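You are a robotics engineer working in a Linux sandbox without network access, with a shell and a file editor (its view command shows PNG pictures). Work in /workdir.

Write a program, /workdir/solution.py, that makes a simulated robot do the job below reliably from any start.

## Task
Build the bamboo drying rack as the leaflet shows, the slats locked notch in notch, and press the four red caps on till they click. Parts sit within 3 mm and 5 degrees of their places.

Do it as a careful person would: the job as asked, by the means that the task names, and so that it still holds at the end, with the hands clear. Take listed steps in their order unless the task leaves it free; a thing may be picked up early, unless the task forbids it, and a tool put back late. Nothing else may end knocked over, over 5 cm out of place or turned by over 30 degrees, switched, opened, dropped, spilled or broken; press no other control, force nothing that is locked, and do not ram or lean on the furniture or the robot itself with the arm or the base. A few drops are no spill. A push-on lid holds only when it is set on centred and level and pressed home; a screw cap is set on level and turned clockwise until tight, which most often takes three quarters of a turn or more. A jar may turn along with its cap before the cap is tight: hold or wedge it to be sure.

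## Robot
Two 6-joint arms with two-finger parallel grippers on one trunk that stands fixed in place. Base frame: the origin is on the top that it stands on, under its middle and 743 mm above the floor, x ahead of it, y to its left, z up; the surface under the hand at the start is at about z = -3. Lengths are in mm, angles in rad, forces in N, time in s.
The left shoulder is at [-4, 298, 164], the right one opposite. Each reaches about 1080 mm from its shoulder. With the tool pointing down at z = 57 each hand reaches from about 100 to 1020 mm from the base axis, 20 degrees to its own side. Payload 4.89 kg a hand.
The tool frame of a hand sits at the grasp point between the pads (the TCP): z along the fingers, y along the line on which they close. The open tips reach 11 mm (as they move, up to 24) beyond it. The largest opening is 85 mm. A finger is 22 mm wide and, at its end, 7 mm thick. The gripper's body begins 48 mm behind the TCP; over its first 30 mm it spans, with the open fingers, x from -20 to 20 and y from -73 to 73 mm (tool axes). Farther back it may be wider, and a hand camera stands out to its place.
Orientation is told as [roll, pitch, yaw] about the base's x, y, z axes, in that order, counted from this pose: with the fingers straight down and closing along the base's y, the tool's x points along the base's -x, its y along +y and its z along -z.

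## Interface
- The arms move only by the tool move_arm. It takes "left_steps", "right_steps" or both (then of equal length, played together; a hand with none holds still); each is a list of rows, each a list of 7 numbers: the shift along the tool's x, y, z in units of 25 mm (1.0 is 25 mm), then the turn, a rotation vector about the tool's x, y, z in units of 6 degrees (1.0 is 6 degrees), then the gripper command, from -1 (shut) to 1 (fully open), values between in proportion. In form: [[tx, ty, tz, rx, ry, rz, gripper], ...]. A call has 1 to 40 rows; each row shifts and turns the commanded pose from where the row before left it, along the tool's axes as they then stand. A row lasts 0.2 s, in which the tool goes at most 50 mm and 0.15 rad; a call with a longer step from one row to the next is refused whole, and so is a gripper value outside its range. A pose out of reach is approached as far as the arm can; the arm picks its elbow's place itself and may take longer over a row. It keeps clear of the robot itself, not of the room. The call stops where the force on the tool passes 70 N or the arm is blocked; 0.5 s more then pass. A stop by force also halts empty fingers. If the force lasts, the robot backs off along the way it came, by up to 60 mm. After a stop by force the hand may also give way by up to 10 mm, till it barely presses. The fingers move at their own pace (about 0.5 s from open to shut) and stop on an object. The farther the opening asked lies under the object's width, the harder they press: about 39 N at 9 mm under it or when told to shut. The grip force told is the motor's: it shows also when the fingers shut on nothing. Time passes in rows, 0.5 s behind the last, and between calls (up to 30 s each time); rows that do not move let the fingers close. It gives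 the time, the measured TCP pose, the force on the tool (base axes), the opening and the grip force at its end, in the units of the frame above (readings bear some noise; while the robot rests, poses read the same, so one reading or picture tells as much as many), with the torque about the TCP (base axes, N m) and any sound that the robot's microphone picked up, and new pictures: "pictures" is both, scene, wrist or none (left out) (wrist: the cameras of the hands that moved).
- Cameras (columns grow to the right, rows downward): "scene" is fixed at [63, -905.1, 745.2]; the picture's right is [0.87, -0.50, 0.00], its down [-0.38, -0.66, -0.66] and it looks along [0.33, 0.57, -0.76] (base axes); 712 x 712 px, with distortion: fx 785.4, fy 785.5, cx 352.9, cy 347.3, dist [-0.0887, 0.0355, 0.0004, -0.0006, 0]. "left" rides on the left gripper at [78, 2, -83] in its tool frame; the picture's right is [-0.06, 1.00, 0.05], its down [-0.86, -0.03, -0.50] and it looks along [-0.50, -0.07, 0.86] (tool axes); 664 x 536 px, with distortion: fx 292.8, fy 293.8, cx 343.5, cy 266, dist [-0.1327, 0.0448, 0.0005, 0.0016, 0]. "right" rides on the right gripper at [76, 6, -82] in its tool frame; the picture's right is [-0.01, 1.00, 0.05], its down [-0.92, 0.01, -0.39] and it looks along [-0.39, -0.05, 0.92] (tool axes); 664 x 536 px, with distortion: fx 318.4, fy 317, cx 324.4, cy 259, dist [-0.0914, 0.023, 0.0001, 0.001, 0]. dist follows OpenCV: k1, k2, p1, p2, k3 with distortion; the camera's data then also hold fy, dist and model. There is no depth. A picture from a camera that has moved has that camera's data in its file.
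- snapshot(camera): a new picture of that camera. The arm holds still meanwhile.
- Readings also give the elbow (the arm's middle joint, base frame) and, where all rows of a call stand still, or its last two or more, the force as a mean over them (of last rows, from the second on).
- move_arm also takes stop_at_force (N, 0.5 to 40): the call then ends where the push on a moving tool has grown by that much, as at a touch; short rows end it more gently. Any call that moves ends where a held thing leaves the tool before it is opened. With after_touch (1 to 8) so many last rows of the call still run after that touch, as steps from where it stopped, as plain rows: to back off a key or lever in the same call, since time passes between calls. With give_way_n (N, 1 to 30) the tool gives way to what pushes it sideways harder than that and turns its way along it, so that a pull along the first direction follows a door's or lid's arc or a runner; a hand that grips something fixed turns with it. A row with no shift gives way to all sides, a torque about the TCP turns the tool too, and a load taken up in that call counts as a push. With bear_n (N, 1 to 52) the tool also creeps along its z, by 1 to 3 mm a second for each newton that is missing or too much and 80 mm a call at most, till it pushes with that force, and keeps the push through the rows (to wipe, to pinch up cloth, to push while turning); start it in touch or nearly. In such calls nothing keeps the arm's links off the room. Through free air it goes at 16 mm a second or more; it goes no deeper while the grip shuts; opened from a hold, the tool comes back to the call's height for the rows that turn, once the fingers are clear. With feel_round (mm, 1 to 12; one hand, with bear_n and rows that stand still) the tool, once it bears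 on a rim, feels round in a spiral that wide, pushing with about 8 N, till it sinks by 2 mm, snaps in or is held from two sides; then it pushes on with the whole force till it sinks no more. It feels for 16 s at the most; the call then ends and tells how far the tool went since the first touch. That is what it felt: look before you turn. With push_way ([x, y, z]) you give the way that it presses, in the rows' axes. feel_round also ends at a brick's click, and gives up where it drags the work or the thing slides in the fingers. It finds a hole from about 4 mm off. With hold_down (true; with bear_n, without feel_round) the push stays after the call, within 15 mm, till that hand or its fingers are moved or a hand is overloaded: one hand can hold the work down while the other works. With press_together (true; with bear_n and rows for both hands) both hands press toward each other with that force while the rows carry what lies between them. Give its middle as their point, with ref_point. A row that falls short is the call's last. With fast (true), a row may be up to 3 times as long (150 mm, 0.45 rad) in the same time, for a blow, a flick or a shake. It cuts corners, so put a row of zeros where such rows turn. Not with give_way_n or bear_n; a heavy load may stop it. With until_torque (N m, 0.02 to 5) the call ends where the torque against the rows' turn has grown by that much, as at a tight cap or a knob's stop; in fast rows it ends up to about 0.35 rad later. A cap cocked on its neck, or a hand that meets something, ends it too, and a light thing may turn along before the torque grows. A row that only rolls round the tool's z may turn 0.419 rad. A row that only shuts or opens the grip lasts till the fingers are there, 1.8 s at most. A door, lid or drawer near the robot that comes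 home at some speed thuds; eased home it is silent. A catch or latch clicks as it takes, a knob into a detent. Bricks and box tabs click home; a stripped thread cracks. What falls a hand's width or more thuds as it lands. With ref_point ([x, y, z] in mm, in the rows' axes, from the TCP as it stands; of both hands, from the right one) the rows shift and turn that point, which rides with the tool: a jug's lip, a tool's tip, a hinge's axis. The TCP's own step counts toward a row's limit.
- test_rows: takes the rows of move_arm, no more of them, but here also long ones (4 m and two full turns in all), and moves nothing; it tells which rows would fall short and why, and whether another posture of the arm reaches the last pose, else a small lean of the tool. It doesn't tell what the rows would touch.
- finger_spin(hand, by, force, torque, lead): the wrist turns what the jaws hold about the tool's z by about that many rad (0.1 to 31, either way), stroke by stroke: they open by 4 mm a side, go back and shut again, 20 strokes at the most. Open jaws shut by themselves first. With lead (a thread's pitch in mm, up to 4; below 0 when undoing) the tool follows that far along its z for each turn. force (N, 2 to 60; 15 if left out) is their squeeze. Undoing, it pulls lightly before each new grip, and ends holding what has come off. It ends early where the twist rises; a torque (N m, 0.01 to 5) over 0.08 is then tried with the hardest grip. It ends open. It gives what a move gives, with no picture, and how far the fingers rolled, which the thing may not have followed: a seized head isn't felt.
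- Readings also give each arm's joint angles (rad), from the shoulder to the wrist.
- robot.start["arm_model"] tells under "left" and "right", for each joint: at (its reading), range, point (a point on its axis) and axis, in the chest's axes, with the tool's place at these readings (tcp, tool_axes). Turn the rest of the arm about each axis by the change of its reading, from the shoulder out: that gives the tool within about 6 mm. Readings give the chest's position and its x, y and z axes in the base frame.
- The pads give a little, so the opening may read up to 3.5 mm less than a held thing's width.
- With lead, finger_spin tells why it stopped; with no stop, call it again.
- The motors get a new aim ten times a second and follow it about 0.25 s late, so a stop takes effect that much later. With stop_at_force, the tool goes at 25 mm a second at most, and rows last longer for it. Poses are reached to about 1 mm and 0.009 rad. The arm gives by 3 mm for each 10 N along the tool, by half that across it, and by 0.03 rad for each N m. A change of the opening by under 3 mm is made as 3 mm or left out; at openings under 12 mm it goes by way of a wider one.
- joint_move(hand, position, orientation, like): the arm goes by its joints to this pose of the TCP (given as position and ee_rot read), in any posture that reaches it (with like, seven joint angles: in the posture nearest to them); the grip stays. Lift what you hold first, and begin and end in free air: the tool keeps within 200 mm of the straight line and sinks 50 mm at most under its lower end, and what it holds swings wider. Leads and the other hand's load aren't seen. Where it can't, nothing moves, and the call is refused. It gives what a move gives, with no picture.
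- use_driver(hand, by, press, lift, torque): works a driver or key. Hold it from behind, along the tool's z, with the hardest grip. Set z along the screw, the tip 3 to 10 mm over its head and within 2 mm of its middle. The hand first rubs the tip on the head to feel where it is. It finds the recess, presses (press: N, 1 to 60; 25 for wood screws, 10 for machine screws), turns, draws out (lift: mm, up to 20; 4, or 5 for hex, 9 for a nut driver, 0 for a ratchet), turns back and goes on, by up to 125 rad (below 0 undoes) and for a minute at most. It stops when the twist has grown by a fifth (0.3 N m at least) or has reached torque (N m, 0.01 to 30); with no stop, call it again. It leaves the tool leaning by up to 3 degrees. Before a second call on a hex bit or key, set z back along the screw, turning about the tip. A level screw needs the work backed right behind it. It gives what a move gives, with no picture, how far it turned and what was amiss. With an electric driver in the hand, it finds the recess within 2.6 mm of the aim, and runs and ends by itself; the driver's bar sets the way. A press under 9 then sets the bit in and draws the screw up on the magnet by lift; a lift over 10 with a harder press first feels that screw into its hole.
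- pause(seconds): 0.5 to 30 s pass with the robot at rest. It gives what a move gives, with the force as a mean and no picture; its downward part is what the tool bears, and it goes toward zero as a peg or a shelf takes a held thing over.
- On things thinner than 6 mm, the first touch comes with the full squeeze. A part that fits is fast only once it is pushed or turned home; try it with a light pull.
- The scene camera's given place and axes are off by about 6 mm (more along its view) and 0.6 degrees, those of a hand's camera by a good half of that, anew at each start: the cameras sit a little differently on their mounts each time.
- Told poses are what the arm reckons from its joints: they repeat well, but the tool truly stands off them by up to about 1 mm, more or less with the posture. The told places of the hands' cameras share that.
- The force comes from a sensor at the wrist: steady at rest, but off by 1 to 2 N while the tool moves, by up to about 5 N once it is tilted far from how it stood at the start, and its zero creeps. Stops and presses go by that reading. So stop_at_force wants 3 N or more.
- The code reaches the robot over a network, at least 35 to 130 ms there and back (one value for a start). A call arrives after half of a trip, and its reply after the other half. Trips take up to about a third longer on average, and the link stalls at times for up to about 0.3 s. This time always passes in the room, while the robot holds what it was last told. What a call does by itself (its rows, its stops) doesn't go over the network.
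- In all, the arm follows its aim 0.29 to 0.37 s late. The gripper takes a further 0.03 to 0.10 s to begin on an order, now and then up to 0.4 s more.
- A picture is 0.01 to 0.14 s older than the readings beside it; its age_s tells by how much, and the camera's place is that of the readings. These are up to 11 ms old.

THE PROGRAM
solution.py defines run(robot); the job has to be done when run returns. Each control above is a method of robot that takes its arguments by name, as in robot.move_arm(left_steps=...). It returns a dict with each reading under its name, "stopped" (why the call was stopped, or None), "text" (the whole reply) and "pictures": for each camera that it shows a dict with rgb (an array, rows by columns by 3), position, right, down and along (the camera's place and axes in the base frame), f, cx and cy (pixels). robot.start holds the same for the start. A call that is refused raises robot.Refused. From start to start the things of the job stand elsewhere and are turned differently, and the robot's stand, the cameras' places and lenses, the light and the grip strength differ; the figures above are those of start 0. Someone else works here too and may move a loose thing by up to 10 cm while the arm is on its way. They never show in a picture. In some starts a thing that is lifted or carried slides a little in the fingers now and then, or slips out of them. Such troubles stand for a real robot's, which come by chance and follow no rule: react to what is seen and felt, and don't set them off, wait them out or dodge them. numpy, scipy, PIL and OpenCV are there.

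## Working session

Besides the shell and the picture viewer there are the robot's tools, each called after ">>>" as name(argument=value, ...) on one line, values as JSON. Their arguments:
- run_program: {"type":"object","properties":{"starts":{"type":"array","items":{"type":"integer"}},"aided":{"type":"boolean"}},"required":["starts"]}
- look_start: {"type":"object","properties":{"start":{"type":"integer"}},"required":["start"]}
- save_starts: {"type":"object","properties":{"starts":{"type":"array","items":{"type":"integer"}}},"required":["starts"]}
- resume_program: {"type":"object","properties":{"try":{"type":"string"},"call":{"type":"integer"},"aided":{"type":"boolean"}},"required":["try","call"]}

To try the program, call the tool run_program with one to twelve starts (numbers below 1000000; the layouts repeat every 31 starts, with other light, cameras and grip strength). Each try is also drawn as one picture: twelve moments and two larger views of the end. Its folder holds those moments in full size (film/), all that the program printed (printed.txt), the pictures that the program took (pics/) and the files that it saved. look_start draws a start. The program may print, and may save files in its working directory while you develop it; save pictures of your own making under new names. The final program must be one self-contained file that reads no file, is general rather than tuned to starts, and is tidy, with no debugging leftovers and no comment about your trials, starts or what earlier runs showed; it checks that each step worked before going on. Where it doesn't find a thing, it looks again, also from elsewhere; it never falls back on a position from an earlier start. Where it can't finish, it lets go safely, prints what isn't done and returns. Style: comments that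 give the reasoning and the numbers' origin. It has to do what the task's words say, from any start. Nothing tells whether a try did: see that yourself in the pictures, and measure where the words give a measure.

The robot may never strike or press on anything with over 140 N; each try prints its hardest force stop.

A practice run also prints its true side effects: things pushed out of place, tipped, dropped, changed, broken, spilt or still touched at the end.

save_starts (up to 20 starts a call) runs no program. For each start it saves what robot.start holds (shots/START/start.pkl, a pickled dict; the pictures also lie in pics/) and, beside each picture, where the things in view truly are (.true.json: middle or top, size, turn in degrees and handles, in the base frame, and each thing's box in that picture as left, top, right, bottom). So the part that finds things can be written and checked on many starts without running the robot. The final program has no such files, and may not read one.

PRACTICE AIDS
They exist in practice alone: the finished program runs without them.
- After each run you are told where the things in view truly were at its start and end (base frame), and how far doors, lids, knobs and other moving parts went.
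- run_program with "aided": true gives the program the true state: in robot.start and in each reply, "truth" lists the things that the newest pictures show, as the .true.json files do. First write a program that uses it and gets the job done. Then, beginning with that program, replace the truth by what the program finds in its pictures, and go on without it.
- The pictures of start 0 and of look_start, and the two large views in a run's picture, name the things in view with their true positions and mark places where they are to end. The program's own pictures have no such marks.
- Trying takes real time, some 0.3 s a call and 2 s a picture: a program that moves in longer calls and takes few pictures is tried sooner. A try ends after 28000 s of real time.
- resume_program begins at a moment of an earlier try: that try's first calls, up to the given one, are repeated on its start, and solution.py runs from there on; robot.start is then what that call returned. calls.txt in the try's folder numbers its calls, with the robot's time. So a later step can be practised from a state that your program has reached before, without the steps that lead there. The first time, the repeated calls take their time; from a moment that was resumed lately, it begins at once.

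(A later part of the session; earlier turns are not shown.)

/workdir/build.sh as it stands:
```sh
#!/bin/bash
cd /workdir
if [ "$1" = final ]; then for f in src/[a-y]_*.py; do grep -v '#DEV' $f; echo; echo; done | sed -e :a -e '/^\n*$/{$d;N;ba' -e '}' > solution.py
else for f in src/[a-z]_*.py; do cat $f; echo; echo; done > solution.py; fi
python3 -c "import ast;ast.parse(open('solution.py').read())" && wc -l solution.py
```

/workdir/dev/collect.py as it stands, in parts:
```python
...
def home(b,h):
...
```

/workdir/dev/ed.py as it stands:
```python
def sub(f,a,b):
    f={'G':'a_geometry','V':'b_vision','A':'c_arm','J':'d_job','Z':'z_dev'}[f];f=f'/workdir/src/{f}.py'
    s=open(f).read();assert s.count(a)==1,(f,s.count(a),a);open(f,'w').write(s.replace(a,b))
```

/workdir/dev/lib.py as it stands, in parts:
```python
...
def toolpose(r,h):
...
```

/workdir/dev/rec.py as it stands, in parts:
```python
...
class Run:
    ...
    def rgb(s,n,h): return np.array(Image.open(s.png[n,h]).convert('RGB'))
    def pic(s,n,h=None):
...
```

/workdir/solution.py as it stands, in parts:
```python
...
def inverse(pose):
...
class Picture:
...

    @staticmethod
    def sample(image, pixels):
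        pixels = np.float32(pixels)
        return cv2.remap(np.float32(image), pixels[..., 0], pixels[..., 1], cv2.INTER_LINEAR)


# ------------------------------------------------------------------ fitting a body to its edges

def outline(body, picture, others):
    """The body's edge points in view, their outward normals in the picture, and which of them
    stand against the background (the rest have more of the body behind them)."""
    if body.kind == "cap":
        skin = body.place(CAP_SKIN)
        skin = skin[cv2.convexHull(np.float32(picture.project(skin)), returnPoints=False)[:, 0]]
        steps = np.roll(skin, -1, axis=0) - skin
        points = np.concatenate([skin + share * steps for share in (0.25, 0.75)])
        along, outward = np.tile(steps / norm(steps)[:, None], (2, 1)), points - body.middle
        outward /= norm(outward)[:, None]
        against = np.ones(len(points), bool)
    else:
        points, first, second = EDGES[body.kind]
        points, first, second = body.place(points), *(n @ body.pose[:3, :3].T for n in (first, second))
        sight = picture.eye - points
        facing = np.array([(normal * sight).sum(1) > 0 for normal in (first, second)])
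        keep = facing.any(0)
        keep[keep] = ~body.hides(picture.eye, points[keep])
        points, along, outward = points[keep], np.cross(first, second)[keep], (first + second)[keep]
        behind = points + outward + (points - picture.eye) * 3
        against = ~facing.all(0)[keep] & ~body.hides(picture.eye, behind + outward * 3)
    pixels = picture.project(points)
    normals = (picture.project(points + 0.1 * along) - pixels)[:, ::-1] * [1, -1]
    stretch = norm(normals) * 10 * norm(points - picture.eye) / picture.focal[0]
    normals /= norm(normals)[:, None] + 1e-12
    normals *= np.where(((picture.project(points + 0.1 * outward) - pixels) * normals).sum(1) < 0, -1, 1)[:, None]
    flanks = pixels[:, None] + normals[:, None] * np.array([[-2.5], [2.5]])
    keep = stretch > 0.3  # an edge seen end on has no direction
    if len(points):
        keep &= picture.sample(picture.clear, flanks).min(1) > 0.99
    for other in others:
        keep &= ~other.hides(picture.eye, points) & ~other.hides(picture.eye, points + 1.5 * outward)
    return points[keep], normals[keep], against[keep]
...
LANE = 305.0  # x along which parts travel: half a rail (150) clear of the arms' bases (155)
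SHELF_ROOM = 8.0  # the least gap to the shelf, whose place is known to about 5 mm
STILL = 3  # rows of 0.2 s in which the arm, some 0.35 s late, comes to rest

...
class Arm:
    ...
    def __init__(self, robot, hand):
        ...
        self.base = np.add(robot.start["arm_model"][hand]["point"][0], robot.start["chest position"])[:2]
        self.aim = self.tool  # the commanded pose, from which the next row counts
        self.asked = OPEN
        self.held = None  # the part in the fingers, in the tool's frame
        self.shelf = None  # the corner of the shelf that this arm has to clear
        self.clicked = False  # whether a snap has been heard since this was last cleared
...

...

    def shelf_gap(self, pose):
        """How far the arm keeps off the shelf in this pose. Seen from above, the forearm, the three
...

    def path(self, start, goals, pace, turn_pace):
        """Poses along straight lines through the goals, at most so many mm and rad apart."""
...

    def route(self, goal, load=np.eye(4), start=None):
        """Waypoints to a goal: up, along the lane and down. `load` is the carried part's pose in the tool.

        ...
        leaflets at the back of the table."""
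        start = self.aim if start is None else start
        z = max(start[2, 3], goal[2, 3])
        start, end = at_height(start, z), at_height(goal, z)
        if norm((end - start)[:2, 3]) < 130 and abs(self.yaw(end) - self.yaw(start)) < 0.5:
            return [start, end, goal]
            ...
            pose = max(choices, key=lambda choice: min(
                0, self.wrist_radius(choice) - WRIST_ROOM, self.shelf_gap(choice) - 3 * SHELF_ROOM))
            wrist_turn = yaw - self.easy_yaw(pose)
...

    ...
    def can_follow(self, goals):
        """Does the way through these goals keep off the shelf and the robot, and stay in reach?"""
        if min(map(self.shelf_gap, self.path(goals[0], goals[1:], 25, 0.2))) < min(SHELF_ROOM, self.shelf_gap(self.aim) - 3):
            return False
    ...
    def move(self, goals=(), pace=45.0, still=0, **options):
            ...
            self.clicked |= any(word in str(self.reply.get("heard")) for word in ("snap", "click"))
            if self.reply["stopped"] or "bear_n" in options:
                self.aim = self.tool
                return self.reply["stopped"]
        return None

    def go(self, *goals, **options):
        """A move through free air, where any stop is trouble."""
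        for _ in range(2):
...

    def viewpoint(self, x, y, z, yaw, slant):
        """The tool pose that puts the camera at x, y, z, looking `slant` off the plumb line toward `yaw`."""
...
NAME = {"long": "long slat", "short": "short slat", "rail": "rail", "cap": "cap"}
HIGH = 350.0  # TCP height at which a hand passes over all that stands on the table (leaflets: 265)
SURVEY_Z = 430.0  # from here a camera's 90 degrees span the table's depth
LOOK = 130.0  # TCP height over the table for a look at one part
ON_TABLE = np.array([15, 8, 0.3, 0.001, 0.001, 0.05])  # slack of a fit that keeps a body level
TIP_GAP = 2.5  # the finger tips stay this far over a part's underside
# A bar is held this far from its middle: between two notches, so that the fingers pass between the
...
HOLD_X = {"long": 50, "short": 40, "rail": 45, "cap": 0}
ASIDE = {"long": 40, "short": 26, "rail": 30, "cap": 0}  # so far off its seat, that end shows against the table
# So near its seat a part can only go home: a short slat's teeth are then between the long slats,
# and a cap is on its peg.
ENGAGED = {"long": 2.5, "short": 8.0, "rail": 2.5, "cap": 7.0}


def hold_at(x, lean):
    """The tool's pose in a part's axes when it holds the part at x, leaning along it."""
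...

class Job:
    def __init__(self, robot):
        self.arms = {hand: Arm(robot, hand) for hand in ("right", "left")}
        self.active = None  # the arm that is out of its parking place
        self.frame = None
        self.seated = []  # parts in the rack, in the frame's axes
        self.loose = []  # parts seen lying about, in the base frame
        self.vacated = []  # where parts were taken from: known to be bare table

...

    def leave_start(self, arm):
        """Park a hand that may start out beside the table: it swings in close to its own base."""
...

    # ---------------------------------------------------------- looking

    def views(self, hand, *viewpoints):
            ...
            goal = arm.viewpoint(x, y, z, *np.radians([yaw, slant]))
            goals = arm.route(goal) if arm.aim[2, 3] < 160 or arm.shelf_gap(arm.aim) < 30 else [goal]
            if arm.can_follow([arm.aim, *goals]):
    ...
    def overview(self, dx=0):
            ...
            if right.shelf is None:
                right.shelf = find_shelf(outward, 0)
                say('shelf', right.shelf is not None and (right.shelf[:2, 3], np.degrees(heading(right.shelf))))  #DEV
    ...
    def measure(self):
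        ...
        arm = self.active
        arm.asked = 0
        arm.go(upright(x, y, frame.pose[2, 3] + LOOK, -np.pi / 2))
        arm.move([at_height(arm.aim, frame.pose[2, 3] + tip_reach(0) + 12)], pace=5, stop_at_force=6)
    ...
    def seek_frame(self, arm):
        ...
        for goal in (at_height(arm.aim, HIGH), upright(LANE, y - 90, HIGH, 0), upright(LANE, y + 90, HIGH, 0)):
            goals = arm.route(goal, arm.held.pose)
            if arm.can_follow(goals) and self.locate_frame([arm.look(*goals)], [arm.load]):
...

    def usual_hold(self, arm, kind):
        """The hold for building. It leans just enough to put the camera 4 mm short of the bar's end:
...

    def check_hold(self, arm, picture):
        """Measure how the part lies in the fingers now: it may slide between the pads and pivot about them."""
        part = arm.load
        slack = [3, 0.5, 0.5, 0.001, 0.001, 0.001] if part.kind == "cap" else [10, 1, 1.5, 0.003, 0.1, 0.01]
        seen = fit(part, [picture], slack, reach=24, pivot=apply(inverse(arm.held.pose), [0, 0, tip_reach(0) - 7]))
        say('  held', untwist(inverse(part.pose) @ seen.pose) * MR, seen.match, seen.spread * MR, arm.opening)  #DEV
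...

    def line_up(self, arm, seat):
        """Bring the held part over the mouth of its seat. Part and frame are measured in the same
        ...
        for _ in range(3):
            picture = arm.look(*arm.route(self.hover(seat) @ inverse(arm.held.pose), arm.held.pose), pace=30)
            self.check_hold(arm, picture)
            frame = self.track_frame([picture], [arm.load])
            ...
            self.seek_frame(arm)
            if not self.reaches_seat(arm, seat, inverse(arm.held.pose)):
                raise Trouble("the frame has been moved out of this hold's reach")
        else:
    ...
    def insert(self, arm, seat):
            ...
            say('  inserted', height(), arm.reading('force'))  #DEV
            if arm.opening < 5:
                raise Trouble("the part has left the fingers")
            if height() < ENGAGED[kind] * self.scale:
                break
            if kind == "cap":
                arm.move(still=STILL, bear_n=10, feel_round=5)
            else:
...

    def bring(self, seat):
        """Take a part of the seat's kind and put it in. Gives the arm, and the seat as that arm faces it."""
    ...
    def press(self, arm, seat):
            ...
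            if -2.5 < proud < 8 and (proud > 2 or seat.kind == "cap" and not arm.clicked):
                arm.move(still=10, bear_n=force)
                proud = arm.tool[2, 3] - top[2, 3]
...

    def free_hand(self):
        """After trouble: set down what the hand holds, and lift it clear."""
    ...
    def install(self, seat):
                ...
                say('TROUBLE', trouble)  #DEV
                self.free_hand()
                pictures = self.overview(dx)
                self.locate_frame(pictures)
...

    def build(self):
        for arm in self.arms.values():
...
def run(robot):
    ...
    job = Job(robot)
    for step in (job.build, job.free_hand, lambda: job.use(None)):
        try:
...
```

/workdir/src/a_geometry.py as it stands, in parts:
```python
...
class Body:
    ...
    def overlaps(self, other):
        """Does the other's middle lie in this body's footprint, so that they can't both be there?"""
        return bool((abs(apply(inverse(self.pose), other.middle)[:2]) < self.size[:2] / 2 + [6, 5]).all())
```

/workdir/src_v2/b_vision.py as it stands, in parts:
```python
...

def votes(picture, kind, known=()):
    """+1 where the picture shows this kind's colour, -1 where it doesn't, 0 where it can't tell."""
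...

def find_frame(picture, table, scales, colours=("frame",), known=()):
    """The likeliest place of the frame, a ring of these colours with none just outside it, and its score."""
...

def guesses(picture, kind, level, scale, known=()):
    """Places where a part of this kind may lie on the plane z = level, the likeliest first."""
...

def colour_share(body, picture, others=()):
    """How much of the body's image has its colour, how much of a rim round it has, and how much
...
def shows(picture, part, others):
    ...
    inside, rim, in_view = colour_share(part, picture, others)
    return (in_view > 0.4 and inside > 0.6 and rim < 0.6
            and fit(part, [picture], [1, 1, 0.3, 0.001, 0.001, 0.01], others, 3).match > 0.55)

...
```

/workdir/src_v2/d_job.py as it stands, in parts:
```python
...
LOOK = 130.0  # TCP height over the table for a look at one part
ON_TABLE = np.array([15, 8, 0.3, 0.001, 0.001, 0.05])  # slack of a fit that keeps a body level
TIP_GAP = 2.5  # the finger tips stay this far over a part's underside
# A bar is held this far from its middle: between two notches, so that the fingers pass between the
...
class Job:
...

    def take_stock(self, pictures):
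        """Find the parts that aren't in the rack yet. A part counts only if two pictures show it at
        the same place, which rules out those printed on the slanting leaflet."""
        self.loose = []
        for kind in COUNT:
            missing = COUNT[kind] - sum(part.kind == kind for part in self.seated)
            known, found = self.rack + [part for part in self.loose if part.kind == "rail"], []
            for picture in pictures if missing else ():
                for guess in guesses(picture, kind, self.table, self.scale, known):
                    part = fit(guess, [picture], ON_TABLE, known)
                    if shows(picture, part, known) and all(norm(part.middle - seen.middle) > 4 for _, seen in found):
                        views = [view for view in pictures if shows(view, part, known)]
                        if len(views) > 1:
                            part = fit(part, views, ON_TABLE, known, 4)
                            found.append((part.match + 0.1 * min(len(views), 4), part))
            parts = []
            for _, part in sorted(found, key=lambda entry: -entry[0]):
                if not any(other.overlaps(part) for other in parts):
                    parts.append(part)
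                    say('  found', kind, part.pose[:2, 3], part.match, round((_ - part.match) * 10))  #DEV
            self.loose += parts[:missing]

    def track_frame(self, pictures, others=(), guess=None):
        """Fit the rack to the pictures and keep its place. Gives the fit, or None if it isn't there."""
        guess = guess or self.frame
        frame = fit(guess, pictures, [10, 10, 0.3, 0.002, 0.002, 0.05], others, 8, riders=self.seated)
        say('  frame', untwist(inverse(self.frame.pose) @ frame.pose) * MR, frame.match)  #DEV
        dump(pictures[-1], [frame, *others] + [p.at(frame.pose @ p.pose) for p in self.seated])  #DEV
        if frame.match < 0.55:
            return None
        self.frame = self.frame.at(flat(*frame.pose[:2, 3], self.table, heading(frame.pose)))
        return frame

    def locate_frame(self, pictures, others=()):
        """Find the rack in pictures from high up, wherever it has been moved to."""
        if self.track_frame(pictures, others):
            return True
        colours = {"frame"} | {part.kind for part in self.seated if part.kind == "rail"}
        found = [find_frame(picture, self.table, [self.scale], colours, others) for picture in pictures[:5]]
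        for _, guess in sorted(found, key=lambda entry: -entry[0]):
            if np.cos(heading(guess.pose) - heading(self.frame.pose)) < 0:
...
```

```bash
cd /workdir/dev && cat > e2.py <<'E'
from ed import sub
import re
def block(f,a,b,new):
    f={'G':'a_geometry','V':'b_vision','A':'c_arm','J':'d_job','Z':'z_dev'}[f];f=f'/workdir/src/{f}.py'
    s=open(f).read();assert s.count(a)==1,(a,s.count(a));i=s.index(a);j=s.index(b,i+1);open(f,'w').write(s[:i]+new+s[j:])
open('ed.py','a').write('''def block(f,a,b,new):
    f={'G':'a_geometry','V':'b_vision','A':'c_arm','J':'d_job','Z':'z_dev'}[f];f=f'/workdir/src/{f}.py'
    s=open(f).read();assert s.count(a)==1,(a,s.count(a));i=s.index(a);j=s.index(b,i+1);open(f,'w').write(s[:i]+new+s[j:])
''')
# ---------------- arm
sub('A','''SHELF_ROOM = 8.0  # the least gap to the shelf, whose place is known to about 5 mm
''','''SHOULDER = 200.0  # the radius within which an arm's shoulder swings round its base
BERTH = 8.0  # the least gap to the shelf, whose place is known to about 5 mm
''')
block('A','    def shelf_gap(self, pose):','    def path(','''    def balls(self, pose):
        """The arm at this tool pose as centres and radii: its forearm, the three wrist joints, the flange,
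        the palm, the knuckles and the camera. The wrist's links are 100 and 127 long in the arm model."""
        ahead, left = turn(z=self.easy_yaw(pose))[:3, :2].T
        link = np.cross(pose[:3, 2], left)
        middle = apply(pose, WRIST) - 100 * link / norm(link)
        outer = middle + 127 * self.side * left
        hand = [WRIST, (0, 0, -150), (0, 0, -90), (0, 45, -75), (0, -45, -75), self.mount[:3, 3]]
        centres = np.vstack([outer - np.outer((200, 150, 100, 50, 0), ahead), middle, apply(pose, hand)])
        return centres, np.array([45, 45, 45, 45, 63, 50, 50, 42, 42, 30, 30, 35])

    def berth(self, pose):
        """How far the arm keeps off the shelf and the other arm's shoulder, seen from above."""
        centres, radii = self.balls(pose)
        gaps = norm(centres[:, :2] - self.base * [1, -1]) - SHOULDER
        if self.shelf is not None:
            along, off, _ = apply(inverse(self.shelf), centres).T
            gaps = np.minimum(gaps, np.hypot(np.minimum(along, 0), np.maximum(off, 0)))
        return (gaps - radii).min()

''')
sub('A','def route(self, goal, load=np.eye(4), start=None):','def route(self, goal):')
sub('A','''Waypoints to a goal: up, along the lane and down. `load` is the carried part's pose in the tool.''','Waypoints to a goal: up, along the lane and down.')
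sub('A','''        start = self.aim if start is None else start
        z = max(start[2, 3], goal[2, 3])
        start, end = at_height(start, z), at_height(goal, z)
''','''        z, load = max(self.aim[2, 3], goal[2, 3]), self.held.pose if self.held else np.eye(4)
        start, end = at_height(self.aim, z), at_height(goal, z)
''')
sub('A','self.shelf_gap(choice) - 3 * SHELF_ROOM','self.berth(choice) - 3 * BERTH')
sub('A','''        if min(map(self.shelf_gap, self.path(goals[0], goals[1:], 25, 0.2))) < min(SHELF_ROOM, self.shelf_gap(self.aim) - 3):''','''        if min(map(self.berth, self.path(goals[0], goals[1:], 25, 0.2))) < min(BERTH, self.berth(self.aim) - 3):''')
sub('A','''    def viewpoint(self''','''    def bear_down(self, force, rows, **options):
        self.move(still=rows, bear_n=force, push_way=(-UP @ self.aim[:3, :3]).tolist(), **options)

    def viewpoint(self''')
sub('A','''        self.aim = self.tool  # the commanded''','''        self.parking = upright(300, 380 * self.side, 560, 0)  # high enough for the other wrist to pass below
        self.aim = self.tool  # the commanded''')
sub('A',"self.shelf = None  # the corner of the shelf that this arm has to clear","self.shelf = None  # the corner of the shelf beside the table")
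# ---------------- job
block('J','def hold_at(x, lean):','class Job:','''def hold_at(x, lean, roll=0.0):
    """The tool's pose over a part's footing when it holds the part at x, leaning along and rolled across it."""
    tips = TIP_GAP + 11 * abs(np.sin(lean)) + 20 * abs(np.sin(roll))  # the opened tips span 22 x 40 mm
    return shift(x, 0, tips) @ turn(x=roll) @ turn(y=lean) @ shift(z=tip_reach(0)) @ DOWN


def spins(part):
    """The turns about the plumb line that leave a part the same to the fingers."""
    step = 180 if part.kind != "cap" else 90 if part.stance % 2 else 15
    return [turn(z=angle) for angle in np.radians(np.arange(0, 360, step))]


def opening_for(part, hold):
    """The opening that clears the part by 4 mm a side."""
    return 8 + (part.size[1] if part.kind == "cap" else abs(hold[:3, 1]) @ part.size)


''')
sub('J','''ASIDE = {"long": 40, "short": 26, "rail": 30, "cap": 0}''','''ASIDE = {"long": 40, "short": 26, "rail": 30, "cap": 14}''')
sub('J','''LOOK = 130.0  # TCP height over the table for a look at one part
''','''LOOK = 130.0  # TCP height over the table for a look at one part
CARRY = 78.0  # a carried part's height over the table: clear of the capped pegs, 67 at the most
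''')
sub('J','''        self.active = None  # the arm that is out of its parking place
''','''        self.active = self.arms["right"]  # the arm at work
''')
sub('J','''        self.vacated = []  # where parts were taken from: known to be bare table''','''        self.vacated = []  # parts as they lay before they were taken: the table is known to be bare there''')
block('J','    def leave_start(self, arm):','    # ---------------------------------------------------------- looking','''    @staticmethod
    def leave_start(arm):
        """Park a hand before the shelf's place is known. From over the table it first swings inward and
        then draws back along its forearm; from beside the table it draws back first and then swings."""
        goals = [at_height(arm.aim, HIGH)]
        dx, dy = arm.aim[:2, 3] - arm.base
        bearing = np.arctan2(dy, dx)
        if arm.side * bearing > 0.5:
            goals += [shift(*arm.base + 210 * np.array([np.cos(angle), np.sin(angle)]), HIGH) @ turn(*rotvec(arm.aim))
                      for angle in np.linspace(bearing, 0, 6)]
        elif arm.side * bearing > -0.5:
            goals.append(turn_about([*arm.base, 0], z=-0.15 * arm.side) @ goals[0])
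            spare = max(0, np.sqrt(max(0, dx ** 2 + dy ** 2 - WRIST_OFFSET ** 2)) - 200)
            goals.append(shift(*-spare * turn(z=arm.easy_yaw(goals[1]))[:3, 0]) @ goals[1])
        arm.go(*goals, at_height(arm.parking, HIGH), arm.parking)

    def other(self, arm):
        return self.arms["left" if arm.hand == "right" else "right"]

    @staticmethod
    def park(arm):
        if norm((arm.aim - arm.parking)[:3, 3]) > 5:
            arm.go(*arm.route(arm.parking))

    def use(self, arm):
        """One arm works at a time; the other waits in front of its own base."""
        self.park(self.other(arm))
        self.active = arm
        return arm

    def by_nearness(self, y):
        """The arms, the one nearer to this y first; in doubt, the one at work."""
        return sorted(self.arms.values(), key=lambda arm: -arm.side * y - 80 * (arm is self.active))

    def reaches(self, arm, *tools):
        """Can this arm come down to these tool poses, one after the other, with 8 mm to spare?"""
        return (all(abs(arm.wrist_turn(tool)) < 2.85 and 225 < arm.wrist_radius(tool) < 880
                    and arm.berth(tool) > BERTH for tool in tools)
                and self.use(arm).can_follow(arm.route(at_height(tools[0], self.table + LOOK))
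                                             + [shift(z=-8) @ tool for tool in tools]))

''')
sub('J','arm.shelf_gap(arm.aim) < 30','arm.berth(arm.aim) < 30')
sub('J','right.shelf = find_shelf(outward, 0)','right.shelf = self.arms["left"].shelf = find_shelf(outward, 0)')
sub('J','goals = arm.route(goal, arm.held.pose)','goals = arm.route(goal)')
block('J','    def usual_hold(self, arm, kind):','    def check_hold(','''    def usual_hold(self, arm, kind, lean):
        """The hold for building. It leans at least enough to put the camera 4 mm short of the bar's
        end: the end face is then hidden, and the end shows as a single edge."""
        x = HOLD_X[kind] * self.scale
        overhang = 0 if kind == "cap" else x + arm.mount[0, 3] + 4 - SIZE[kind][0] * self.scale / 2
        return hold_at(-x, max(lean, overhang / (tip_reach(0) - arm.mount[2, 3])))

    def room(self, arm, part, hold):
        """The least gap between the hand, opened round the part, and the things around it."""
        tool, y = part.pose @ hold, opening_for(part, hold) / 2
        fingers = apply(tool, [(x, side * out, z) for x in (-11, -4, 4, 11) for side in (-1, 1)
                               for out, z in ((y, 23), (y + 7.5, 23), (y + 13, 8), (y + 17, -15), (y + 25, -30))])
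        centres, radii = arm.balls(tool)
        points, radii = np.r_[fingers, centres], np.r_[np.zeros(len(fingers)), radii]
        return min((points[:, 2] - radii).min() - self.table + 1, *(other.gap(points, radii) for other in self.around(part)))

    def hover(self, seat):
        """Where a part is held for the last look: over its seat, and a little aside."""
        return at_height(self.frame.pose @ seat.pose @ shift(ASIDE[seat.kind] * self.scale), self.table + CARRY)

    def top_of(self, seat, lean):
        """The tool's pose when its shut tips, or their lower edge, touch the middle of a seated part."""
        return (self.frame.pose @ seat.pose @ shift(z=seat.size[2]) @ turn(y=lean)
                @ shift(-10 * np.sign(lean), 0, tip_reach(0)) @ DOWN)

    def facing(self, arm, seat, lean):
        """The seat, turned the way round in which this arm can best fill it; None if it can't."""
        hold = self.usual_hold(arm, seat.kind, lean)

        def cost(turned):
            tool = self.frame.pose @ turned.pose @ hold
            blind = norm((tool @ arm.mount)[:2, 3] - self.frame.pose[:2, 3]) / 15  # a camera outside the frame
            return abs(arm.wrist_turn(tool)) + blind * (seat.kind == "cap")

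        for turned in sorted((seat.at(seat.pose @ spin) for spin in spins(seat)), key=cost):
            if self.reaches(arm, self.hover(turned) @ hold, self.frame.pose @ turned.pose @ hold, self.top_of(turned, lean)):
                return turned
        return None

    def plan(self, part, seat, lean):
        """The arm that can both take the part and seat it, and which way round for each; or None."""
        for arm in self.by_nearness(0.7 * part.pose[1, 3] + 0.3 * (self.frame.pose @ seat.pose)[1, 3]):
            hold = self.usual_hold(arm, part.kind, lean)

            def cost(turned):
                # Keep the camera, or the wrist of a leaning hand, on the robot's side, off the leaflet.
                away = abs(heading(turned.pose @ hold @ DOWN))
                return abs(away - np.pi / 2 * (lean > 0)) + max(0, 3 - self.room(arm, turned, hold))

            parts = sorted((part.at(part.pose @ spin) for spin in spins(part)), key=cost)
            taken = next((turned for turned in parts
                          if self.room(arm, turned, hold) > 0 and self.reaches(arm, turned.pose @ hold)), None)
            seated = taken and self.facing(arm, seat, lean)
            if seated:
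                return arm, taken, seated
        return None

    def any_hold(self, part):
        """Some arm and hold for a part that lies awkwardly: as near its middle and as upright as can be."""
        footing, options = part.footing(), []
        reach, height = max(3, part.size[0] / 2 - 10), abs(footing[:3, 2]) @ part.size
        for arm, spin, x, lean, roll in itertools.product(
                self.arms.values(), spins(part), np.linspace(-reach, reach, 3 if part.kind == "cap" else 15),
                np.radians(range(-14, 36, 7)), np.radians([0] if part.kind == "cap" else range(-20, 21, 10))):
            grip = hold_at(x, lean, roll)
            hold = footing @ spin @ grip
            tool = part.pose @ hold
            radius = arm.wrist_radius(tool)
            if apply(grip, [0, 0, tip_reach(0)])[2] < height - 4 and 240 < radius < 880:
                cost = (abs(x) / 10 + 20 * np.arccos(min(1, -tool[2, 2])) + 30 * abs(roll) + abs(heading(tool @ DOWN))
                        + radius / 60 + 2 * max(0, 280 - radius) + max(0, 3 * BERTH - arm.berth(tool))
                        + 20 * max(0, 3 - self.room(arm, part, hold)))
                options.append((cost, arm, hold))
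        for _, arm, hold in sorted(options, key=lambda option: option[0]):
            if self.reaches(arm, part.pose @ hold):
                say('  any hold', arm.hand, part.kind, part.stance, part.middle, untwist(inverse(footing) @ hold @ DOWN)[:3], np.degrees(np.arcsin((inverse(footing) @ hold)[:2, 2])), 'berth', arm.berth(part.pose @ hold), 'room', self.room(arm, part, hold))  #DEV
                return arm, hold
        raise Trouble("neither arm reaches the part")

    def landing(self, arm, part, hold, quarters=None, suits=bool):
        """The part as this arm can lay it down with this hold, in a stance and in a way that suits,
        where a part at least about as long has lain; None if there is no such place."""
        yaw = arm.yaw(part.pose @ hold)
        for aside, left in itertools.product((0, 20, -20), self.vacated):
            spot = left.pose @ left.footing() @ shift(y=aside)
            laid = [part.at(spot @ spin @ inverse(part.footing(quarters))) for spin in spins(part)]
            free = min(other.gap(np.linspace(*laid[0].ends, 21)) for other in self.rack + self.loose)
            if left.size[0] > part.size[0] - 15 and free > part.size[1] / 2 + 10:
                for there in sorted(laid, key=lambda there: abs(arm.yaw(there.pose @ hold) - yaw)):
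                    if self.room(arm, there, hold) > 0 and self.reaches(arm, there.pose @ hold) and suits(there):
                        return there
        return None

    def round_the_rack(self, arm, goal):
        """A way for a cap that skirts the rack on its far side: one that fell through the slats would be lost."""
        start, goal = at_height(arm.aim, goal[2, 3]), goal
        caps = [(pose @ arm.held.pose)[:2, 3] - self.frame.pose[:2, 3] for pose in (start, goal)]
        bearings = [np.arctan2(y, x) for x, y in caps]
        lean, goals = turn(z=-arm.yaw(goal)) @ turn(*rotvec(goal)), [start]
        for share in np.linspace(0, 1, 2 + int(abs(bearings[1] - bearings[0]) / 0.2))[:-1]:
            outward = turn(z=np.interp(share, (0, 1), bearings))[:3, 0]
            reach = 1 / max(abs(outward @ self.frame.pose[:3, :2]) / (self.frame.size[:2] / 2 + 25))
            pose = turn(z=np.interp(share, (0, 1), (arm.yaw(start), arm.yaw(goal)))) @ lean
            place = self.frame.pose[:3, 3] + reach * outward - (pose @ arm.held.pose)[:3, 3]
            goals.append(at_height(shift(*place) @ pose, goal[2, 3]))
        return goals + [goal] if arm.can_follow(goals + [goal]) else arm.route(goal)

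    # ---------------------------------------------------------- handling a part

    def refind(self, part, picture, reach):
        """The part where this picture shows it, within `reach` px of where it was thought to be."""
        others, axes = self.around(part), abs(part.footing()[:3, :3])
        slack = np.r_[axes @ [reach, reach, 0.3], axes @ [0.001, 0.001, 0.001 if part.kind == "cap" else 0.05]]
        seen = fit(part, [picture], slack, others, reach)
        share = colour_share(seen, picture, others)
        say('  part', untwist(inverse(part.pose) @ seen.pose) * MR, seen.match, share, seen.spread[0])  #DEV
        dump(picture, [seen])  #DEV
        if seen.match < 0.55 or share[0] < 0.5:
            raise Trouble("the part isn't where it was")
        return seen

    def close_on(self, arm, part, hold):
        """Advance the opened fingers over the part and shut them."""
        tool = part.pose @ hold
        arm.move([tool @ shift(z=-20), tool], pace=2, stop_at_force=6)
        if norm((arm.tool - tool)[:3, 3]) > 3:
            raise Trouble("the fingers met something beside the part")
        arm.grip(0)
        across = hold[:3, 1] if part.kind == "cap" else hold[:3, 1].round()
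        width = part.size[1] if part.kind == "cap" else abs(across) @ part.size
        if abs(arm.opening - width) > 2.8:
            raise Trouble(f"the fingers shut to {arm.opening:.0f} mm, not to the part's {width:.0f}")
        # The pads square the part up and centre it; along them it stays as it lay.
        held = part.at(twist(untwist(inverse(arm.tool) @ tool) * [1, 0, 1, 0, 1, 0]) @ inverse(hold))
        held.pose = turn_about(held.middle, *np.cross(across @ hold[:3, :3], [0, 1, 0])) @ held.pose
        arm.held = held.at(shift(y=-held.middle[1]) @ held.pose)

    def pick(self, arm, part, hold):
        """Look at the part from above and again from close by, then take it."""
        self.use(arm).asked = OPEN
        part = self.refind(part, arm.look(*arm.route(at_height(part.pose @ hold, self.table + LOOK))), 8)
        arm.asked = opening_for(part, hold)
        part = self.refind(part, arm.look(part.pose @ hold @ shift(z=-24), pace=25), 3)
        self.close_on(arm, part, hold)
        self.loose = self.around(part)[len(self.rack):]
        if self.lies_flat(part):
            self.vacated.append(part)

    def lies_flat(self, part):
        footing = part.pose @ part.footing()
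        return abs(footing[2, 3] - self.table) < 2.5 and footing[2, 2] > 0.99

    @staticmethod
    def let_go(arm):
        """Open just enough to clear the part, so as not to push its neighbours, and draw back."""
        arm.held = None
        arm.grip(arm.opening + 7.5)
        arm.go(arm.aim @ shift(z=-30), pace=10)

    def set_down(self, arm, there, lift=CARRY):
        """Carry the held part to a free place, feel for the table and let go."""
        tool = there.pose @ inverse(arm.held.pose)
        arm.go(*arm.route(shift(z=lift) @ tool), pace=30)
        if not arm.move([shift(z=10) @ tool], pace=5, stop_at_force=5):
            arm.feel(shift(z=-2) @ tool, 5)
        say('  set down', there.middle, there.stance, arm.tool[2, 3] - tool[2, 3])  #DEV
        if arm.tool[2, 3] - tool[2, 3] > 6:
            self.vacated = [left for left in self.vacated if left.gap([there.middle]) > 20]
            raise Trouble("the part met something on its way down to the table")
        self.let_go(arm)
        self.loose.append(there)

    def relocate(self, part, suits=bool):
        """Move the part to a free place that suits, and give it as it lies there; None if there is none."""
        arm, hold = self.any_hold(part)
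        self.loose.remove(part)
        there = self.landing(arm, part, hold, suits=suits)
        if there:
            self.pick(arm, part, hold)
            self.set_down(arm, there)
        else:
            self.loose.append(part)
        return there

    # ---------------------------------------------------------- righting a fallen part

    def meetings(self, giver, bar, hold):
        """Ways to pass the bar on with a quarter turn toward upright: its pose in the air, the other
        hand's hold and its place afterwards. Each hand leans 45 degrees toward its own side."""
        taker = self.other(giver)
        x = apply(hold, [0, 0, tip_reach(0)])[0]
        x -= np.copysign(80 * self.scale, x)  # the hands are 75 wide
        for step, spin in itertools.product({1: (-1,), 2: (-1, 1), 3: (1,)}[bar.stance], spins(bar)):
            new_hold = bar.footing(bar.stance + step) @ shift(x) @ spin @ hold_at(0, 0)
            there = self.landing(taker, bar, new_hold, bar.stance + step)
            if not there:
                continue
            ys = sorted(range(-240, 241, 60), key=lambda y: abs(y - there.middle[1]))
            for y, yaw in itertools.product(ys, np.radians([0, 180, 25, 205, -25, 155])):
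                aloft = bar.at(flat(LANE + 15, y, self.table + CARRY, yaw) @ inverse(bar.footing(bar.stance + step / 2)))
                if (giver.side * (aloft.pose @ hold)[1, 2] < 0 and giver.berth(aloft.pose @ hold) > 3 * BERTH
                        and self.reaches(taker, aloft.pose @ new_hold @ shift(z=-50), aloft.pose @ new_hold)):
                    yield aloft, new_hold, there

    def roll_over(self, bar):
        """Give a bar a quarter turn about its length. One hand can't: it would have to lie on the table."""
        giver, hold = self.any_hold(bar)
        taker = self.other(giver)
        self.loose.remove(bar)
        for aloft, new_hold, there in list(self.meetings(giver, bar, hold)):
            if self.reaches(giver, aloft.pose @ hold, aloft.pose @ hold @ shift(z=-50)):
                break
        else:
            raise Trouble("the hands find no place to turn the part over")
        say('  hand over', aloft.middle, np.degrees(heading(aloft.pose @ hold @ DOWN)), np.degrees(heading(aloft.pose @ new_hold @ DOWN)), there.middle)  #DEV
        self.pick(giver, bar, hold)
        self.check_hold(giver, giver.look(*giver.route(aloft.pose @ inverse(giver.held.pose)), pace=30))
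        taker.asked = opening_for(bar, new_hold) + 12  # the arms disagree by up to 2 mm
        taker.go(*taker.route(giver.load.pose @ new_hold @ shift(z=-50)))
        self.close_on(taker, giver.load, new_hold)
        self.let_go(giver)
        giver.go(giver.aim @ shift(z=-20))
        self.set_down(self.use(taker), there)

    def tipping(self, cap):
        """The arm, the cap as it faces that arm and as it lies afterwards, for a quarter turn on the spot."""
        for arm, spin in itertools.product(self.by_nearness(cap.middle[1]), spins(cap)):
            before = cap.at(cap.pose @ spin)
            if before.stance == 3 or not self.lies_flat(before):
                continue
            after = cap.at(before.pose @ before.footing() @ inverse(before.footing(before.stance - 1)))
            hold = before.footing() @ TIPPING_HOLD
            tools = before.pose @ hold, after.pose @ hold, after.pose @ hold @ shift(z=-30)
            # So low a hand has to stay short of the leaflet and of the pots on the left.
            x, y, z = np.concatenate([arm.balls(tool)[0][4:] for tool in tools]).T
            if ((x < 350 + 0.7 * z).all() and (z > np.where(y > 150, 110, 0)).all()
                    and min(self.room(arm, before, hold), self.room(arm, after, shift(z=2) @ hold)) > 0
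                    and self.reaches(arm, *tools)):
                return arm, before, after
        return None

    def tip_over(self, cap):
        """Give a cap a quarter turn toward upright, or first move it to where there is room for that."""
        plan = self.tipping(cap)
        if plan:
            arm, before, after = plan
            say('  tipping', arm.hand, before.stance, before.middle, np.degrees(heading(before.pose @ before.footing())))  #DEV
            self.pick(arm, before, before.footing() @ TIPPING_HOLD)
            self.set_down(arm, after, lift=20)
        elif not self.relocate(cap, self.tipping):
            raise Trouble("there is no room to stand the cap up")

    def tidy(self):
        """Stand up on the table every part that has fallen over or lies on something, the topmost first."""
        while strays := [part for part in self.loose if part.stance or not self.lies_flat(part)]:
            part = max(strays, key=lambda stray: stray.middle[2])
            if part.stance:
                (self.tip_over if part.kind == "cap" else self.roll_over)(part)
            elif not self.relocate(part):
                raise Trouble("there is no free place for a fallen part")

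    # ---------------------------------------------------------- building

''')
sub('J','''def spins(part):''','''# A cap is tipped over by swinging the hand from this lean to 55 degrees the other way: the camera
# leaves less room on its side.
TIPPING_HOLD = hold_at(0, np.radians(-35))


def spins(part):''')
sub('J','''        slack = [3, 0.5, 0.5, 0.001, 0.001, 0.001] if part.kind == "cap" else [10, 1, 1.5, 0.003, 0.1, 0.01]
        seen = fit(part, [picture], slack, reach=24,''','''        slack = [[3, 0.5, 0.5], [0.001] * 3] if part.kind == "cap" else [[10, 1, 1.5], [0.003, 0.1, 0.01]]
        seen = fit(part, [picture], (slack @ abs(arm.held.pose[:3, :3].round())).ravel(), reach=24,
                  ''')
sub('J','def line_up(self, arm, seat):','def line_up(self, arm, seat, lean):')
sub('J','''            picture = arm.look(*arm.route(self.hover(seat) @ inverse(arm.held.pose), arm.held.pose), pace=30)
''','''            goal = self.hover(seat) @ inverse(arm.held.pose)
            skirt = seat.kind == "cap" and norm((goal - arm.aim)[:2, 3]) > 40
            picture = arm.look(*(self.round_the_rack(arm, goal) if skirt else arm.route(goal)), pace=30)
''')
sub('J','''            if not self.reaches_seat(arm, seat, inverse(arm.held.pose)):
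''','''            if not self.reaches(arm, self.frame.pose @ seat.pose @ inverse(arm.held.pose), self.top_of(seat, lean)):
''')
sub('J','''            if arm.opening < 5:
                raise Trouble("the part has left the fingers")
''','')
sub('A','''            if self.reply["stopped"] or "bear_n" in options:
                self.aim = self.tool
                return self.reply["stopped"]
        return None
''','''            if self.reply["stopped"] or "bear_n" in options:
                self.aim, poses = self.tool, []
            if self.held and self.opening < 5:
                self.held = None
                raise Trouble("the part has slipped out of the fingers")
        return self.reply["stopped"]
''')
sub('J','arm.move(still=STILL, bear_n=10, feel_round=5)','arm.bear_down(10, STILL, feel_round=5)')
block('J','    def bring(self, seat):','''        arm.asked = 0
        arm.go(*arm.route(at_height(top,''','''    def choose(self, seat):
        """The arm, the part, the seat as that arm faces it, and how far the hand has to lean."""
        parts = sorted((part for part in self.loose if part.kind == seat.kind),
                       key=lambda part: norm(part.middle - apply(self.frame.pose, seat.middle)))
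        if not parts:
            raise Trouble("no such part is in view")
        for lean in LEANS:
            if not any(self.facing(arm, seat, lean) for arm in self.by_nearness(parts[0].middle[1])):
                continue
            for part in parts:
                if plan := self.plan(part, seat, lean):
                    return *plan, lean
            # Too near an arm's base or the shelf for the usual hold: move it somewhere better first.
            part = self.relocate(parts[0], lambda there: self.plan(there, seat, lean))
            if plan := part and self.plan(part, seat, lean):
                return *plan, lean
        raise Trouble("neither arm reaches both the part and its seat")

    def bring(self, seat):
        """Take a part of the seat's kind, put it in and press it home."""
        arm, part, seat, lean = self.choose(seat)
        say(seat.kind, arm.hand, part.pose[:2, 3], np.degrees(heading(part.pose)), np.degrees(heading(self.frame.pose @ seat.pose)), lean, arm.berth(part.pose @ self.usual_hold(arm, part.kind, lean)))  #DEV
        arm.clicked = False
        self.pick(arm, part, self.usual_hold(arm, part.kind, lean))
        for _ in range(3):
            self.line_up(arm, seat, lean)
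            if self.insert(arm, seat):
                self.let_go(arm)
                return self.press(arm, seat, lean)
        raise Trouble("the part doesn't go into its seat")

    def press(self, arm, seat, lean):
        """Press the part home with the shut fingers, and feel that it stands at the right height."""
        top = self.top_of(seat, lean)
''')
sub('J','arm.move(still=10, bear_n=force)','arm.bear_down(force, 10)')
sub('J','''ENGAGED = {''','''LEANS = np.radians([0, 12, 24])  # each step moves the wrist 55 mm, for a seat too near an arm's base
ENGAGED = {''')
sub('J','''# So near its seat a part can only go home: a short slat's teeth are then between the long slats,
# and a cap is on its peg.
LEANS = np.radians([0, 12, 24])  # each step moves the wrist 55 mm, for a seat too near an arm's base
''','''LEANS = np.radians([0, 12, 24])  # each step moves the wrist 55 mm, for a seat too near an arm's base
# So near its seat a part can only go home: a short slat's teeth are then between the long slats,
# and a cap is on its peg.
''')
block('J','    def free_hand(self):','    def build(self):','''    def free_hands(self):
        """After trouble: lift the hands clear, the empty one first, and set down what the other holds."""
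        for arm in sorted(self.arms.values(), key=lambda arm: bool(arm.held)):
            if arm.held and not self.other(arm).held and float(self.robot.pause(seconds=0.5)[f"{arm.hand}_gripper_width"]) > 5:
                hold = inverse(arm.held.pose)
                there = self.landing(arm, arm.load, hold, arm.held.at(DOWN @ arm.held.pose).stance)
                if not there:
                    raise Trouble("there is no free place for the part in hand")
                self.set_down(arm, there)
            elif arm.asked == 0:
                self.let_go(arm)
            elif arm.asked < OPEN and arm.aim[2, 3] < LOOK:
                arm.go(arm.aim @ shift(z=-30), pace=10)
            if arm.aim[2, 3] < LOOK:
                arm.go(at_height(arm.aim, LOOK), pace=20)
            arm.asked = OPEN

    def install(self, seat):
        for attempt in range(TRIES):
            try:
                if attempt:
                    self.free_hands()
                    pictures = self.overview((-35, 0, 35)[attempt % 3])
                    self.locate_frame(pictures)
                    self.take_stock(pictures)
                self.tidy()
                return self.bring(seat)
            except Trouble as trouble:
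                print(f"{NAME[seat.kind]}: {trouble}")
                say('TROUBLE', trouble)  #DEV
        raise Trouble(f"a {NAME[seat.kind]} isn't in after {TRIES} tries")

''')
sub('J','''            self.free_hand()
            self.measure()''','''            self.free_hands()
            self.measure()''')
sub('J','''(job.build, job.free_hand, lambda: job.use(None))''','''(job.build, job.free_hands, lambda: job.park(job.use(job.active)))''')
sub('J','''HIGH = 350.0''','''TRIES = 8  # for each seat; standing up a fallen part may take several
HIGH = 350.0''')
E
python3 e2.py && cd .. && ./build.sh && python3 -m pyflakes solution.py 2>/dev/null | head; grep -n "shelf_gap\|SHELF_ROOM\|finger_room\|free_spots" src/*.py
```

```text
1539 solution.py
```

```bash
cd /workdir/dev && cat > e3.py <<'E'
from ed import sub, block
block('V','def votes(picture, kind, known=()):','def find_frame(','''ALIKE = ({"frame", "long"}, {"short"}, {"rail", "cap"})  # kinds whose colours can be mistaken


def votes(picture, kind, known=()):
    """+1 where the picture shows this kind's colour, -1 where it doesn't, and 0 where it can't tell:
    where a known body may hide the part, or has that colour itself."""
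    vote = (2 * picture.likeness(kind) - 1) * picture.clear
    for kinds in ALIKE:
        covered = picture.cover([hull for body in known if body.kind in kinds for hull in body.hulls()], 1)
        vote[covered & ((vote < 0) | (kind in kinds))] = 0
    return np.float32(vote)


''')
block('V','def guesses(picture, kind','def colour_share(','''def guesses(picture, image, kind, level, scale):
    """Where a picture's votes put parts of this kind, if they lie on the plane z = level."""
    length, width, height = np.array(SIZE[kind]) * scale
    along, depth = picture.pose[:3, 2], picture.eye[2] - level
    centre = picture.eye[:2] + along[:2] / -along[2] * depth
    if kind == "cap":
        length = width = 0.75 * width  # the square within its circle
    peaks = []
    for yaw in np.radians(np.arange(0, 1 if kind == "cap" else 180, 1.5)):
        view, steps = top_down(picture, image, centre, 0.9 * depth + 100, level + height / 2, yaw)
        score = surround_score(view, length, width, height)
        if score.max() > 0.5:
            for i, j in np.argwhere((score > 0.5) & (score >= cv2.dilate(score, np.ones((9, 7), np.uint8)))):
                peaks.append((score[i, j], Body(kind, flat(*centre, level, yaw) @ shift(steps[i], steps[j]), scale)))
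    return distinct(peaks)


def distinct(scored):
    """Of (score, part) pairs the parts, the best first, without those in the place of a better one."""
    parts = []
    for _, part in sorted(scored, key=lambda entry: -entry[0]):
        if not any(other.overlaps(part) for other in parts):
            parts.append(part)
    return parts


def triangulate(part, eye, pictures, images, table):
    """Move the part's ends along the lines of sight from the eye, and the part along itself, to where
    most pictures vote for it. Gives their mean vote and the part there."""
    rays = (eye - part.ends) / (eye - part.ends)[:, 2:]
    heights = table + np.array(list(itertools.product(range(7, 68, 4), repeat=2)), float)
    slides = np.arange(-24, 25, 4.0)
    if part.kind == "cap":
        heights, slides = heights[heights[:, 0] == heights[:, 1]], np.zeros(1)
    ends = part.ends + rays * (heights - part.ends[:, 2])[..., None]
    along = (ends[:, 1] - ends[:, 0]) / norm(ends[:, 1] - ends[:, 0])[:, None]
    middles = ends.mean(1)[:, None] + along[:, None] * slides[:, None]
    points = middles[:, :, None] + along[:, None, None] * np.linspace(-1, 1, 25)[:, None] * (part.size[0] / 2 - 4)
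    cast, voters = np.sum([[picture.sample(layer, picture.project(points.reshape(-1, 25, 3))) for layer in (image, picture.clear)]
                           for picture, image in zip(pictures, images)], axis=0)
    score = (cast / np.maximum(voters, 2)).mean(1).reshape(len(ends), -1)
    score -= (middles[..., 2] - table) / 1000  # in doubt, it lies low
    i, j = np.unravel_index(score.argmax(), score.shape)
    x, y, z = along[i]
    pose = flat(*middles[i, j], np.arctan2(y, x)) @ turn(y=-np.arcsin(z)) @ shift(z=-part.size[2] / 2)
    return score[i, j], part.at(pose)


def sightings(pictures, kind, table, scale, known):
    """Where these pictures agree on parts of this kind, on the table or over it; the likeliest first."""
    images = [votes(picture, kind, known) for picture in pictures]
    found = [triangulate(guess, picture.eye, pictures, images, table)
             for picture, image in zip(pictures, images) for guess in guesses(picture, image, kind, table, scale)[:8]]
    for score, part in found: part.score = score  #DEV
    return distinct(entry for entry in found if entry[0] > 0.35)


def shows_hole(cap, pictures):
    """Is the middle of the cap's top darker than its rim, as it is at the end that takes the peg?"""
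    spots = cap.place([ring(1.5, SIZE["cap"][2]), ring(5.8, SIZE["cap"][2])])
    facing = [picture for picture in pictures
              if (picture.eye - cap.middle) @ cap.pose[:3, 2] > 0.4 * norm(picture.eye - cap.middle)]
    ratios = [np.divide(*picture.sample(picture.rgb[..., 0] + 8, picture.project(spots)).mean(1)) for picture in facing]
    cap.ratios = np.array(ratios)  #DEV
    return bool(ratios) and np.median(ratios) < 0.85


def identify(guess, pictures, table, others):
    """The part near a guess, fitted in whichever stance matches its edges best, flat on the table or not."""
    views = [picture for picture in pictures if colour_share(guess, picture, others)[0] > 0.4] or pictures
    ways = {"cap": [(0, 0)] + [(1, yaw) for yaw in np.arange(6) * np.pi / 6],
            "rail": [(0, 0), (1, 0)]}.get(guess.kind, [(quarters, 0) for quarters in range(4)])
    fits = []
    for quarters, yaw in ways:
        footing = guess.footing(quarters)
        level = guess.at(flat(*guess.middle[:2], table, heading(guess.pose) + yaw) @ inverse(footing))
        free = guess.at(guess.pose @ turn(z=yaw) @ inverse(footing))
        swivel = 0.05 if guess.kind != "cap" else 0.2 if quarters else 0.001
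        tilts = [0.001, 0.001] if guess.kind == "cap" else [0.15, 0.1]
        for part, slack, doubt in ((level, [[15, 8, 0.3], [0.001, 0.001, swivel]], 0),
                                   (free, [[15, 8, 10], [*tilts, swivel]], 0.05)):
            part = fit(part, views, (slack @ abs(footing[:3, :3]).T).ravel(), others)
            fits.append((part.match - doubt - 0.03 * bool(quarters), part))
    part = max(fits, key=lambda entry: entry[0])[1]
    part.all = np.array([p.match for _, p in fits]) * 100  #DEV
    if part.kind == "cap" and shows_hole(part, views):
        part.pose = part.pose @ inverse(part.footing(2))
    return part


''')
sub('V','''    return (in_view > 0.4 and inside > 0.6 and rim < 0.6
            and fit(part, [picture], [1, 1, 0.3, 0.001, 0.001, 0.01], others, 3).match > 0.55)''','''    return (in_view > 0.4 and inside > 0.6 and rim < 0.6
            and fit(part, [picture], [0.7, 0.7, 0.7, 0.001, 0.005, 0.005], others, 3).match > 0.55)''')
sub('G','''        """Does the other's middle lie in this body's footprint, so that they can't both be there?"""
        return bool((abs(apply(inverse(self.pose), other.middle)[:2]) < self.size[:2] / 2 + [6, 5]).all())''','''        """Does the other lie along this body and mostly within it, so that they can't both be there?"""
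        return sum(self.gap([point]) < 6 for point in np.linspace(*other.ends, 7)[1:-1]) >= 3''')
block('J','    def take_stock(self, pictures):','    def track_frame(','''    def take_stock(self, pictures):
        """Find the parts that aren't in the rack yet. One counts only if two pictures show it at the same
        place, which rules out those printed on the leaflet. Any that may have fallen gets a closer look."""
        def confirmed(part, views):
            return sum(shows(view, part, self.around(part)) for view in views) > 1

        untouched = not self.vacated
        self.loose = [part for part in self.loose if confirmed(part, pictures)]
        for kind in COUNT:
            def missing():
                return COUNT[kind] > sum(part.kind == kind for part in self.seated + self.loose)

            known = self.rack + self.loose
            seen = sightings(pictures, kind, self.table, self.scale, known)[:8] if missing() else []
            parts = [identify(guess, pictures, self.table, known) for guess in seen]
            for g, p in zip(seen, parts): say('  sighted', kind, g.middle, g.score, '->', p.middle, p.stance, p.all.round().astype(int).tolist(), getattr(p, 'ratios', ''))  #DEV
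            for part in distinct((part.match + 0.2 * self.lies_flat(part), part) for part in parts):
                if not missing() or any(other.overlaps(part) for other in self.loose):
                    continue
                views = pictures
                if not (untouched and part.stance == 0 and self.lies_flat(part)):
                    part, views = self.inspect(part, pictures)
                if confirmed(part, views):
                    self.loose.append(part)
                    say('  found', kind, part.middle, part.stance, part.match)  #DEV

    def inspect(self, part, overview):
        """Look at a part from close by and from several sides. Gives it as it lies, and the pictures."""
        pictures, known = [], self.rack + self.loose
        for arm in self.by_nearness(part.middle[1]):
            for yaw in np.radians([-110, -55, 0, 55, 110] if len(pictures) < 3 else []):
                tools = [upright(*part.middle + LOOK * UP, yaw) @ shift(back) for back in (35, -10, 70)]
                tool = next((tool for tool in tools if self.reaches(arm, tool)), None)
                if tool is not None:
                    pictures.append(arm.look(*arm.route(tool)))
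        if len(pictures) < 3:
            pictures += overview
        _, guess = triangulate(part.at(part.pose @ part.footing()), part.middle + SURVEY_Z * UP, pictures,
                               [votes(picture, part.kind, known) for picture in pictures], self.table)
        part = identify(guess, pictures, self.table, known)
        say('  inspected', len(pictures), part.kind, guess.middle, _, '->', part.middle, part.stance, np.degrees(np.arcsin((part.pose @ part.footing())[2, :2])), part.all.round().astype(int).tolist(), getattr(part, 'ratios', ''))  #DEV
        dump(pictures[-1], [part, *known])  #DEV
        return part, pictures

''')
sub('J','''ON_TABLE = np.array([15, 8, 0.3, 0.001, 0.001, 0.05])  # slack of a fit that keeps a body level
''','')
E
python3 e3.py; cat > t12.py <<'E'
from rec import *
def setup(R,upto):
    """pictures of the overview that ends at call upto, with the job's frame"""
    J=Job.__new__(Job);J.loose=[];J.vacated=[];J.seated=[]
    return J
def pics(R,ns):
    out=[];grey={}
    first=[n for n in sorted(R.calls) if n>0 and R.calls[n][2].get('pictures')]
    for n in first:
        h=[k for k in R.calls[n][2]['pictures']][0]
        if h not in grey: grey[h]=R.pic(n).grey
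        if len(grey)==2: break
    for n in ns:
        r=R.calls[n][2];h=[k for k in r['pictures']][0]
        out.append(Picture(dict(r['pictures'][h],rgb=R.rgb(n,h)),h,toolpose(r,h),r[h+'_gripper_width'],R.err.get(h,np.eye(4)),grey[h]))
    return out
if __name__=='__main__':
    R=Run(sys.argv[1]);N=[n for n in sorted(R.calls) if n>0 and R.calls[n][2].get('pictures')]
    fr=[(n,Body(*v[-1][2][0]),v[-1][2]) for n,v in sorted(R.fits.items()) if v[-1][2][0][0]=='frame']
    P=pics(R,N[:15]);f0=fr[0][1];f0.pose=flat(*f0.pose[:3,3],heading(f0.pose))
    f,R.err=calibrate(f0,P,{h:R.err.get(h,np.eye(4)) for h in('left','right')},0.3);print(f.match)
    J=setup(R,0);J.frame=f;P=P[:9]
    if len(sys.argv)>2:
        n=int(sys.argv[2]);_,f,B=[x for x in fr if x[0]==n][0];J.frame=f
        J.seated=[Body(k,inverse(f.pose)@p,s) for k,p,s in B[1:]];P=pics(R,[m for m in N if m<=n][-10:])
    J.inspect=lambda part,ov:(print('INSPECT'),(part,ov))[1]
    t=time.time();J.take_stock(P);print(time.time()-t)
E
python3 t12.py 016_start32 | cut -c1-220
```

```text
Still running in the background as job /tmp/bash_jobs.1000/8f27feb2c65b (pid 4849).
```

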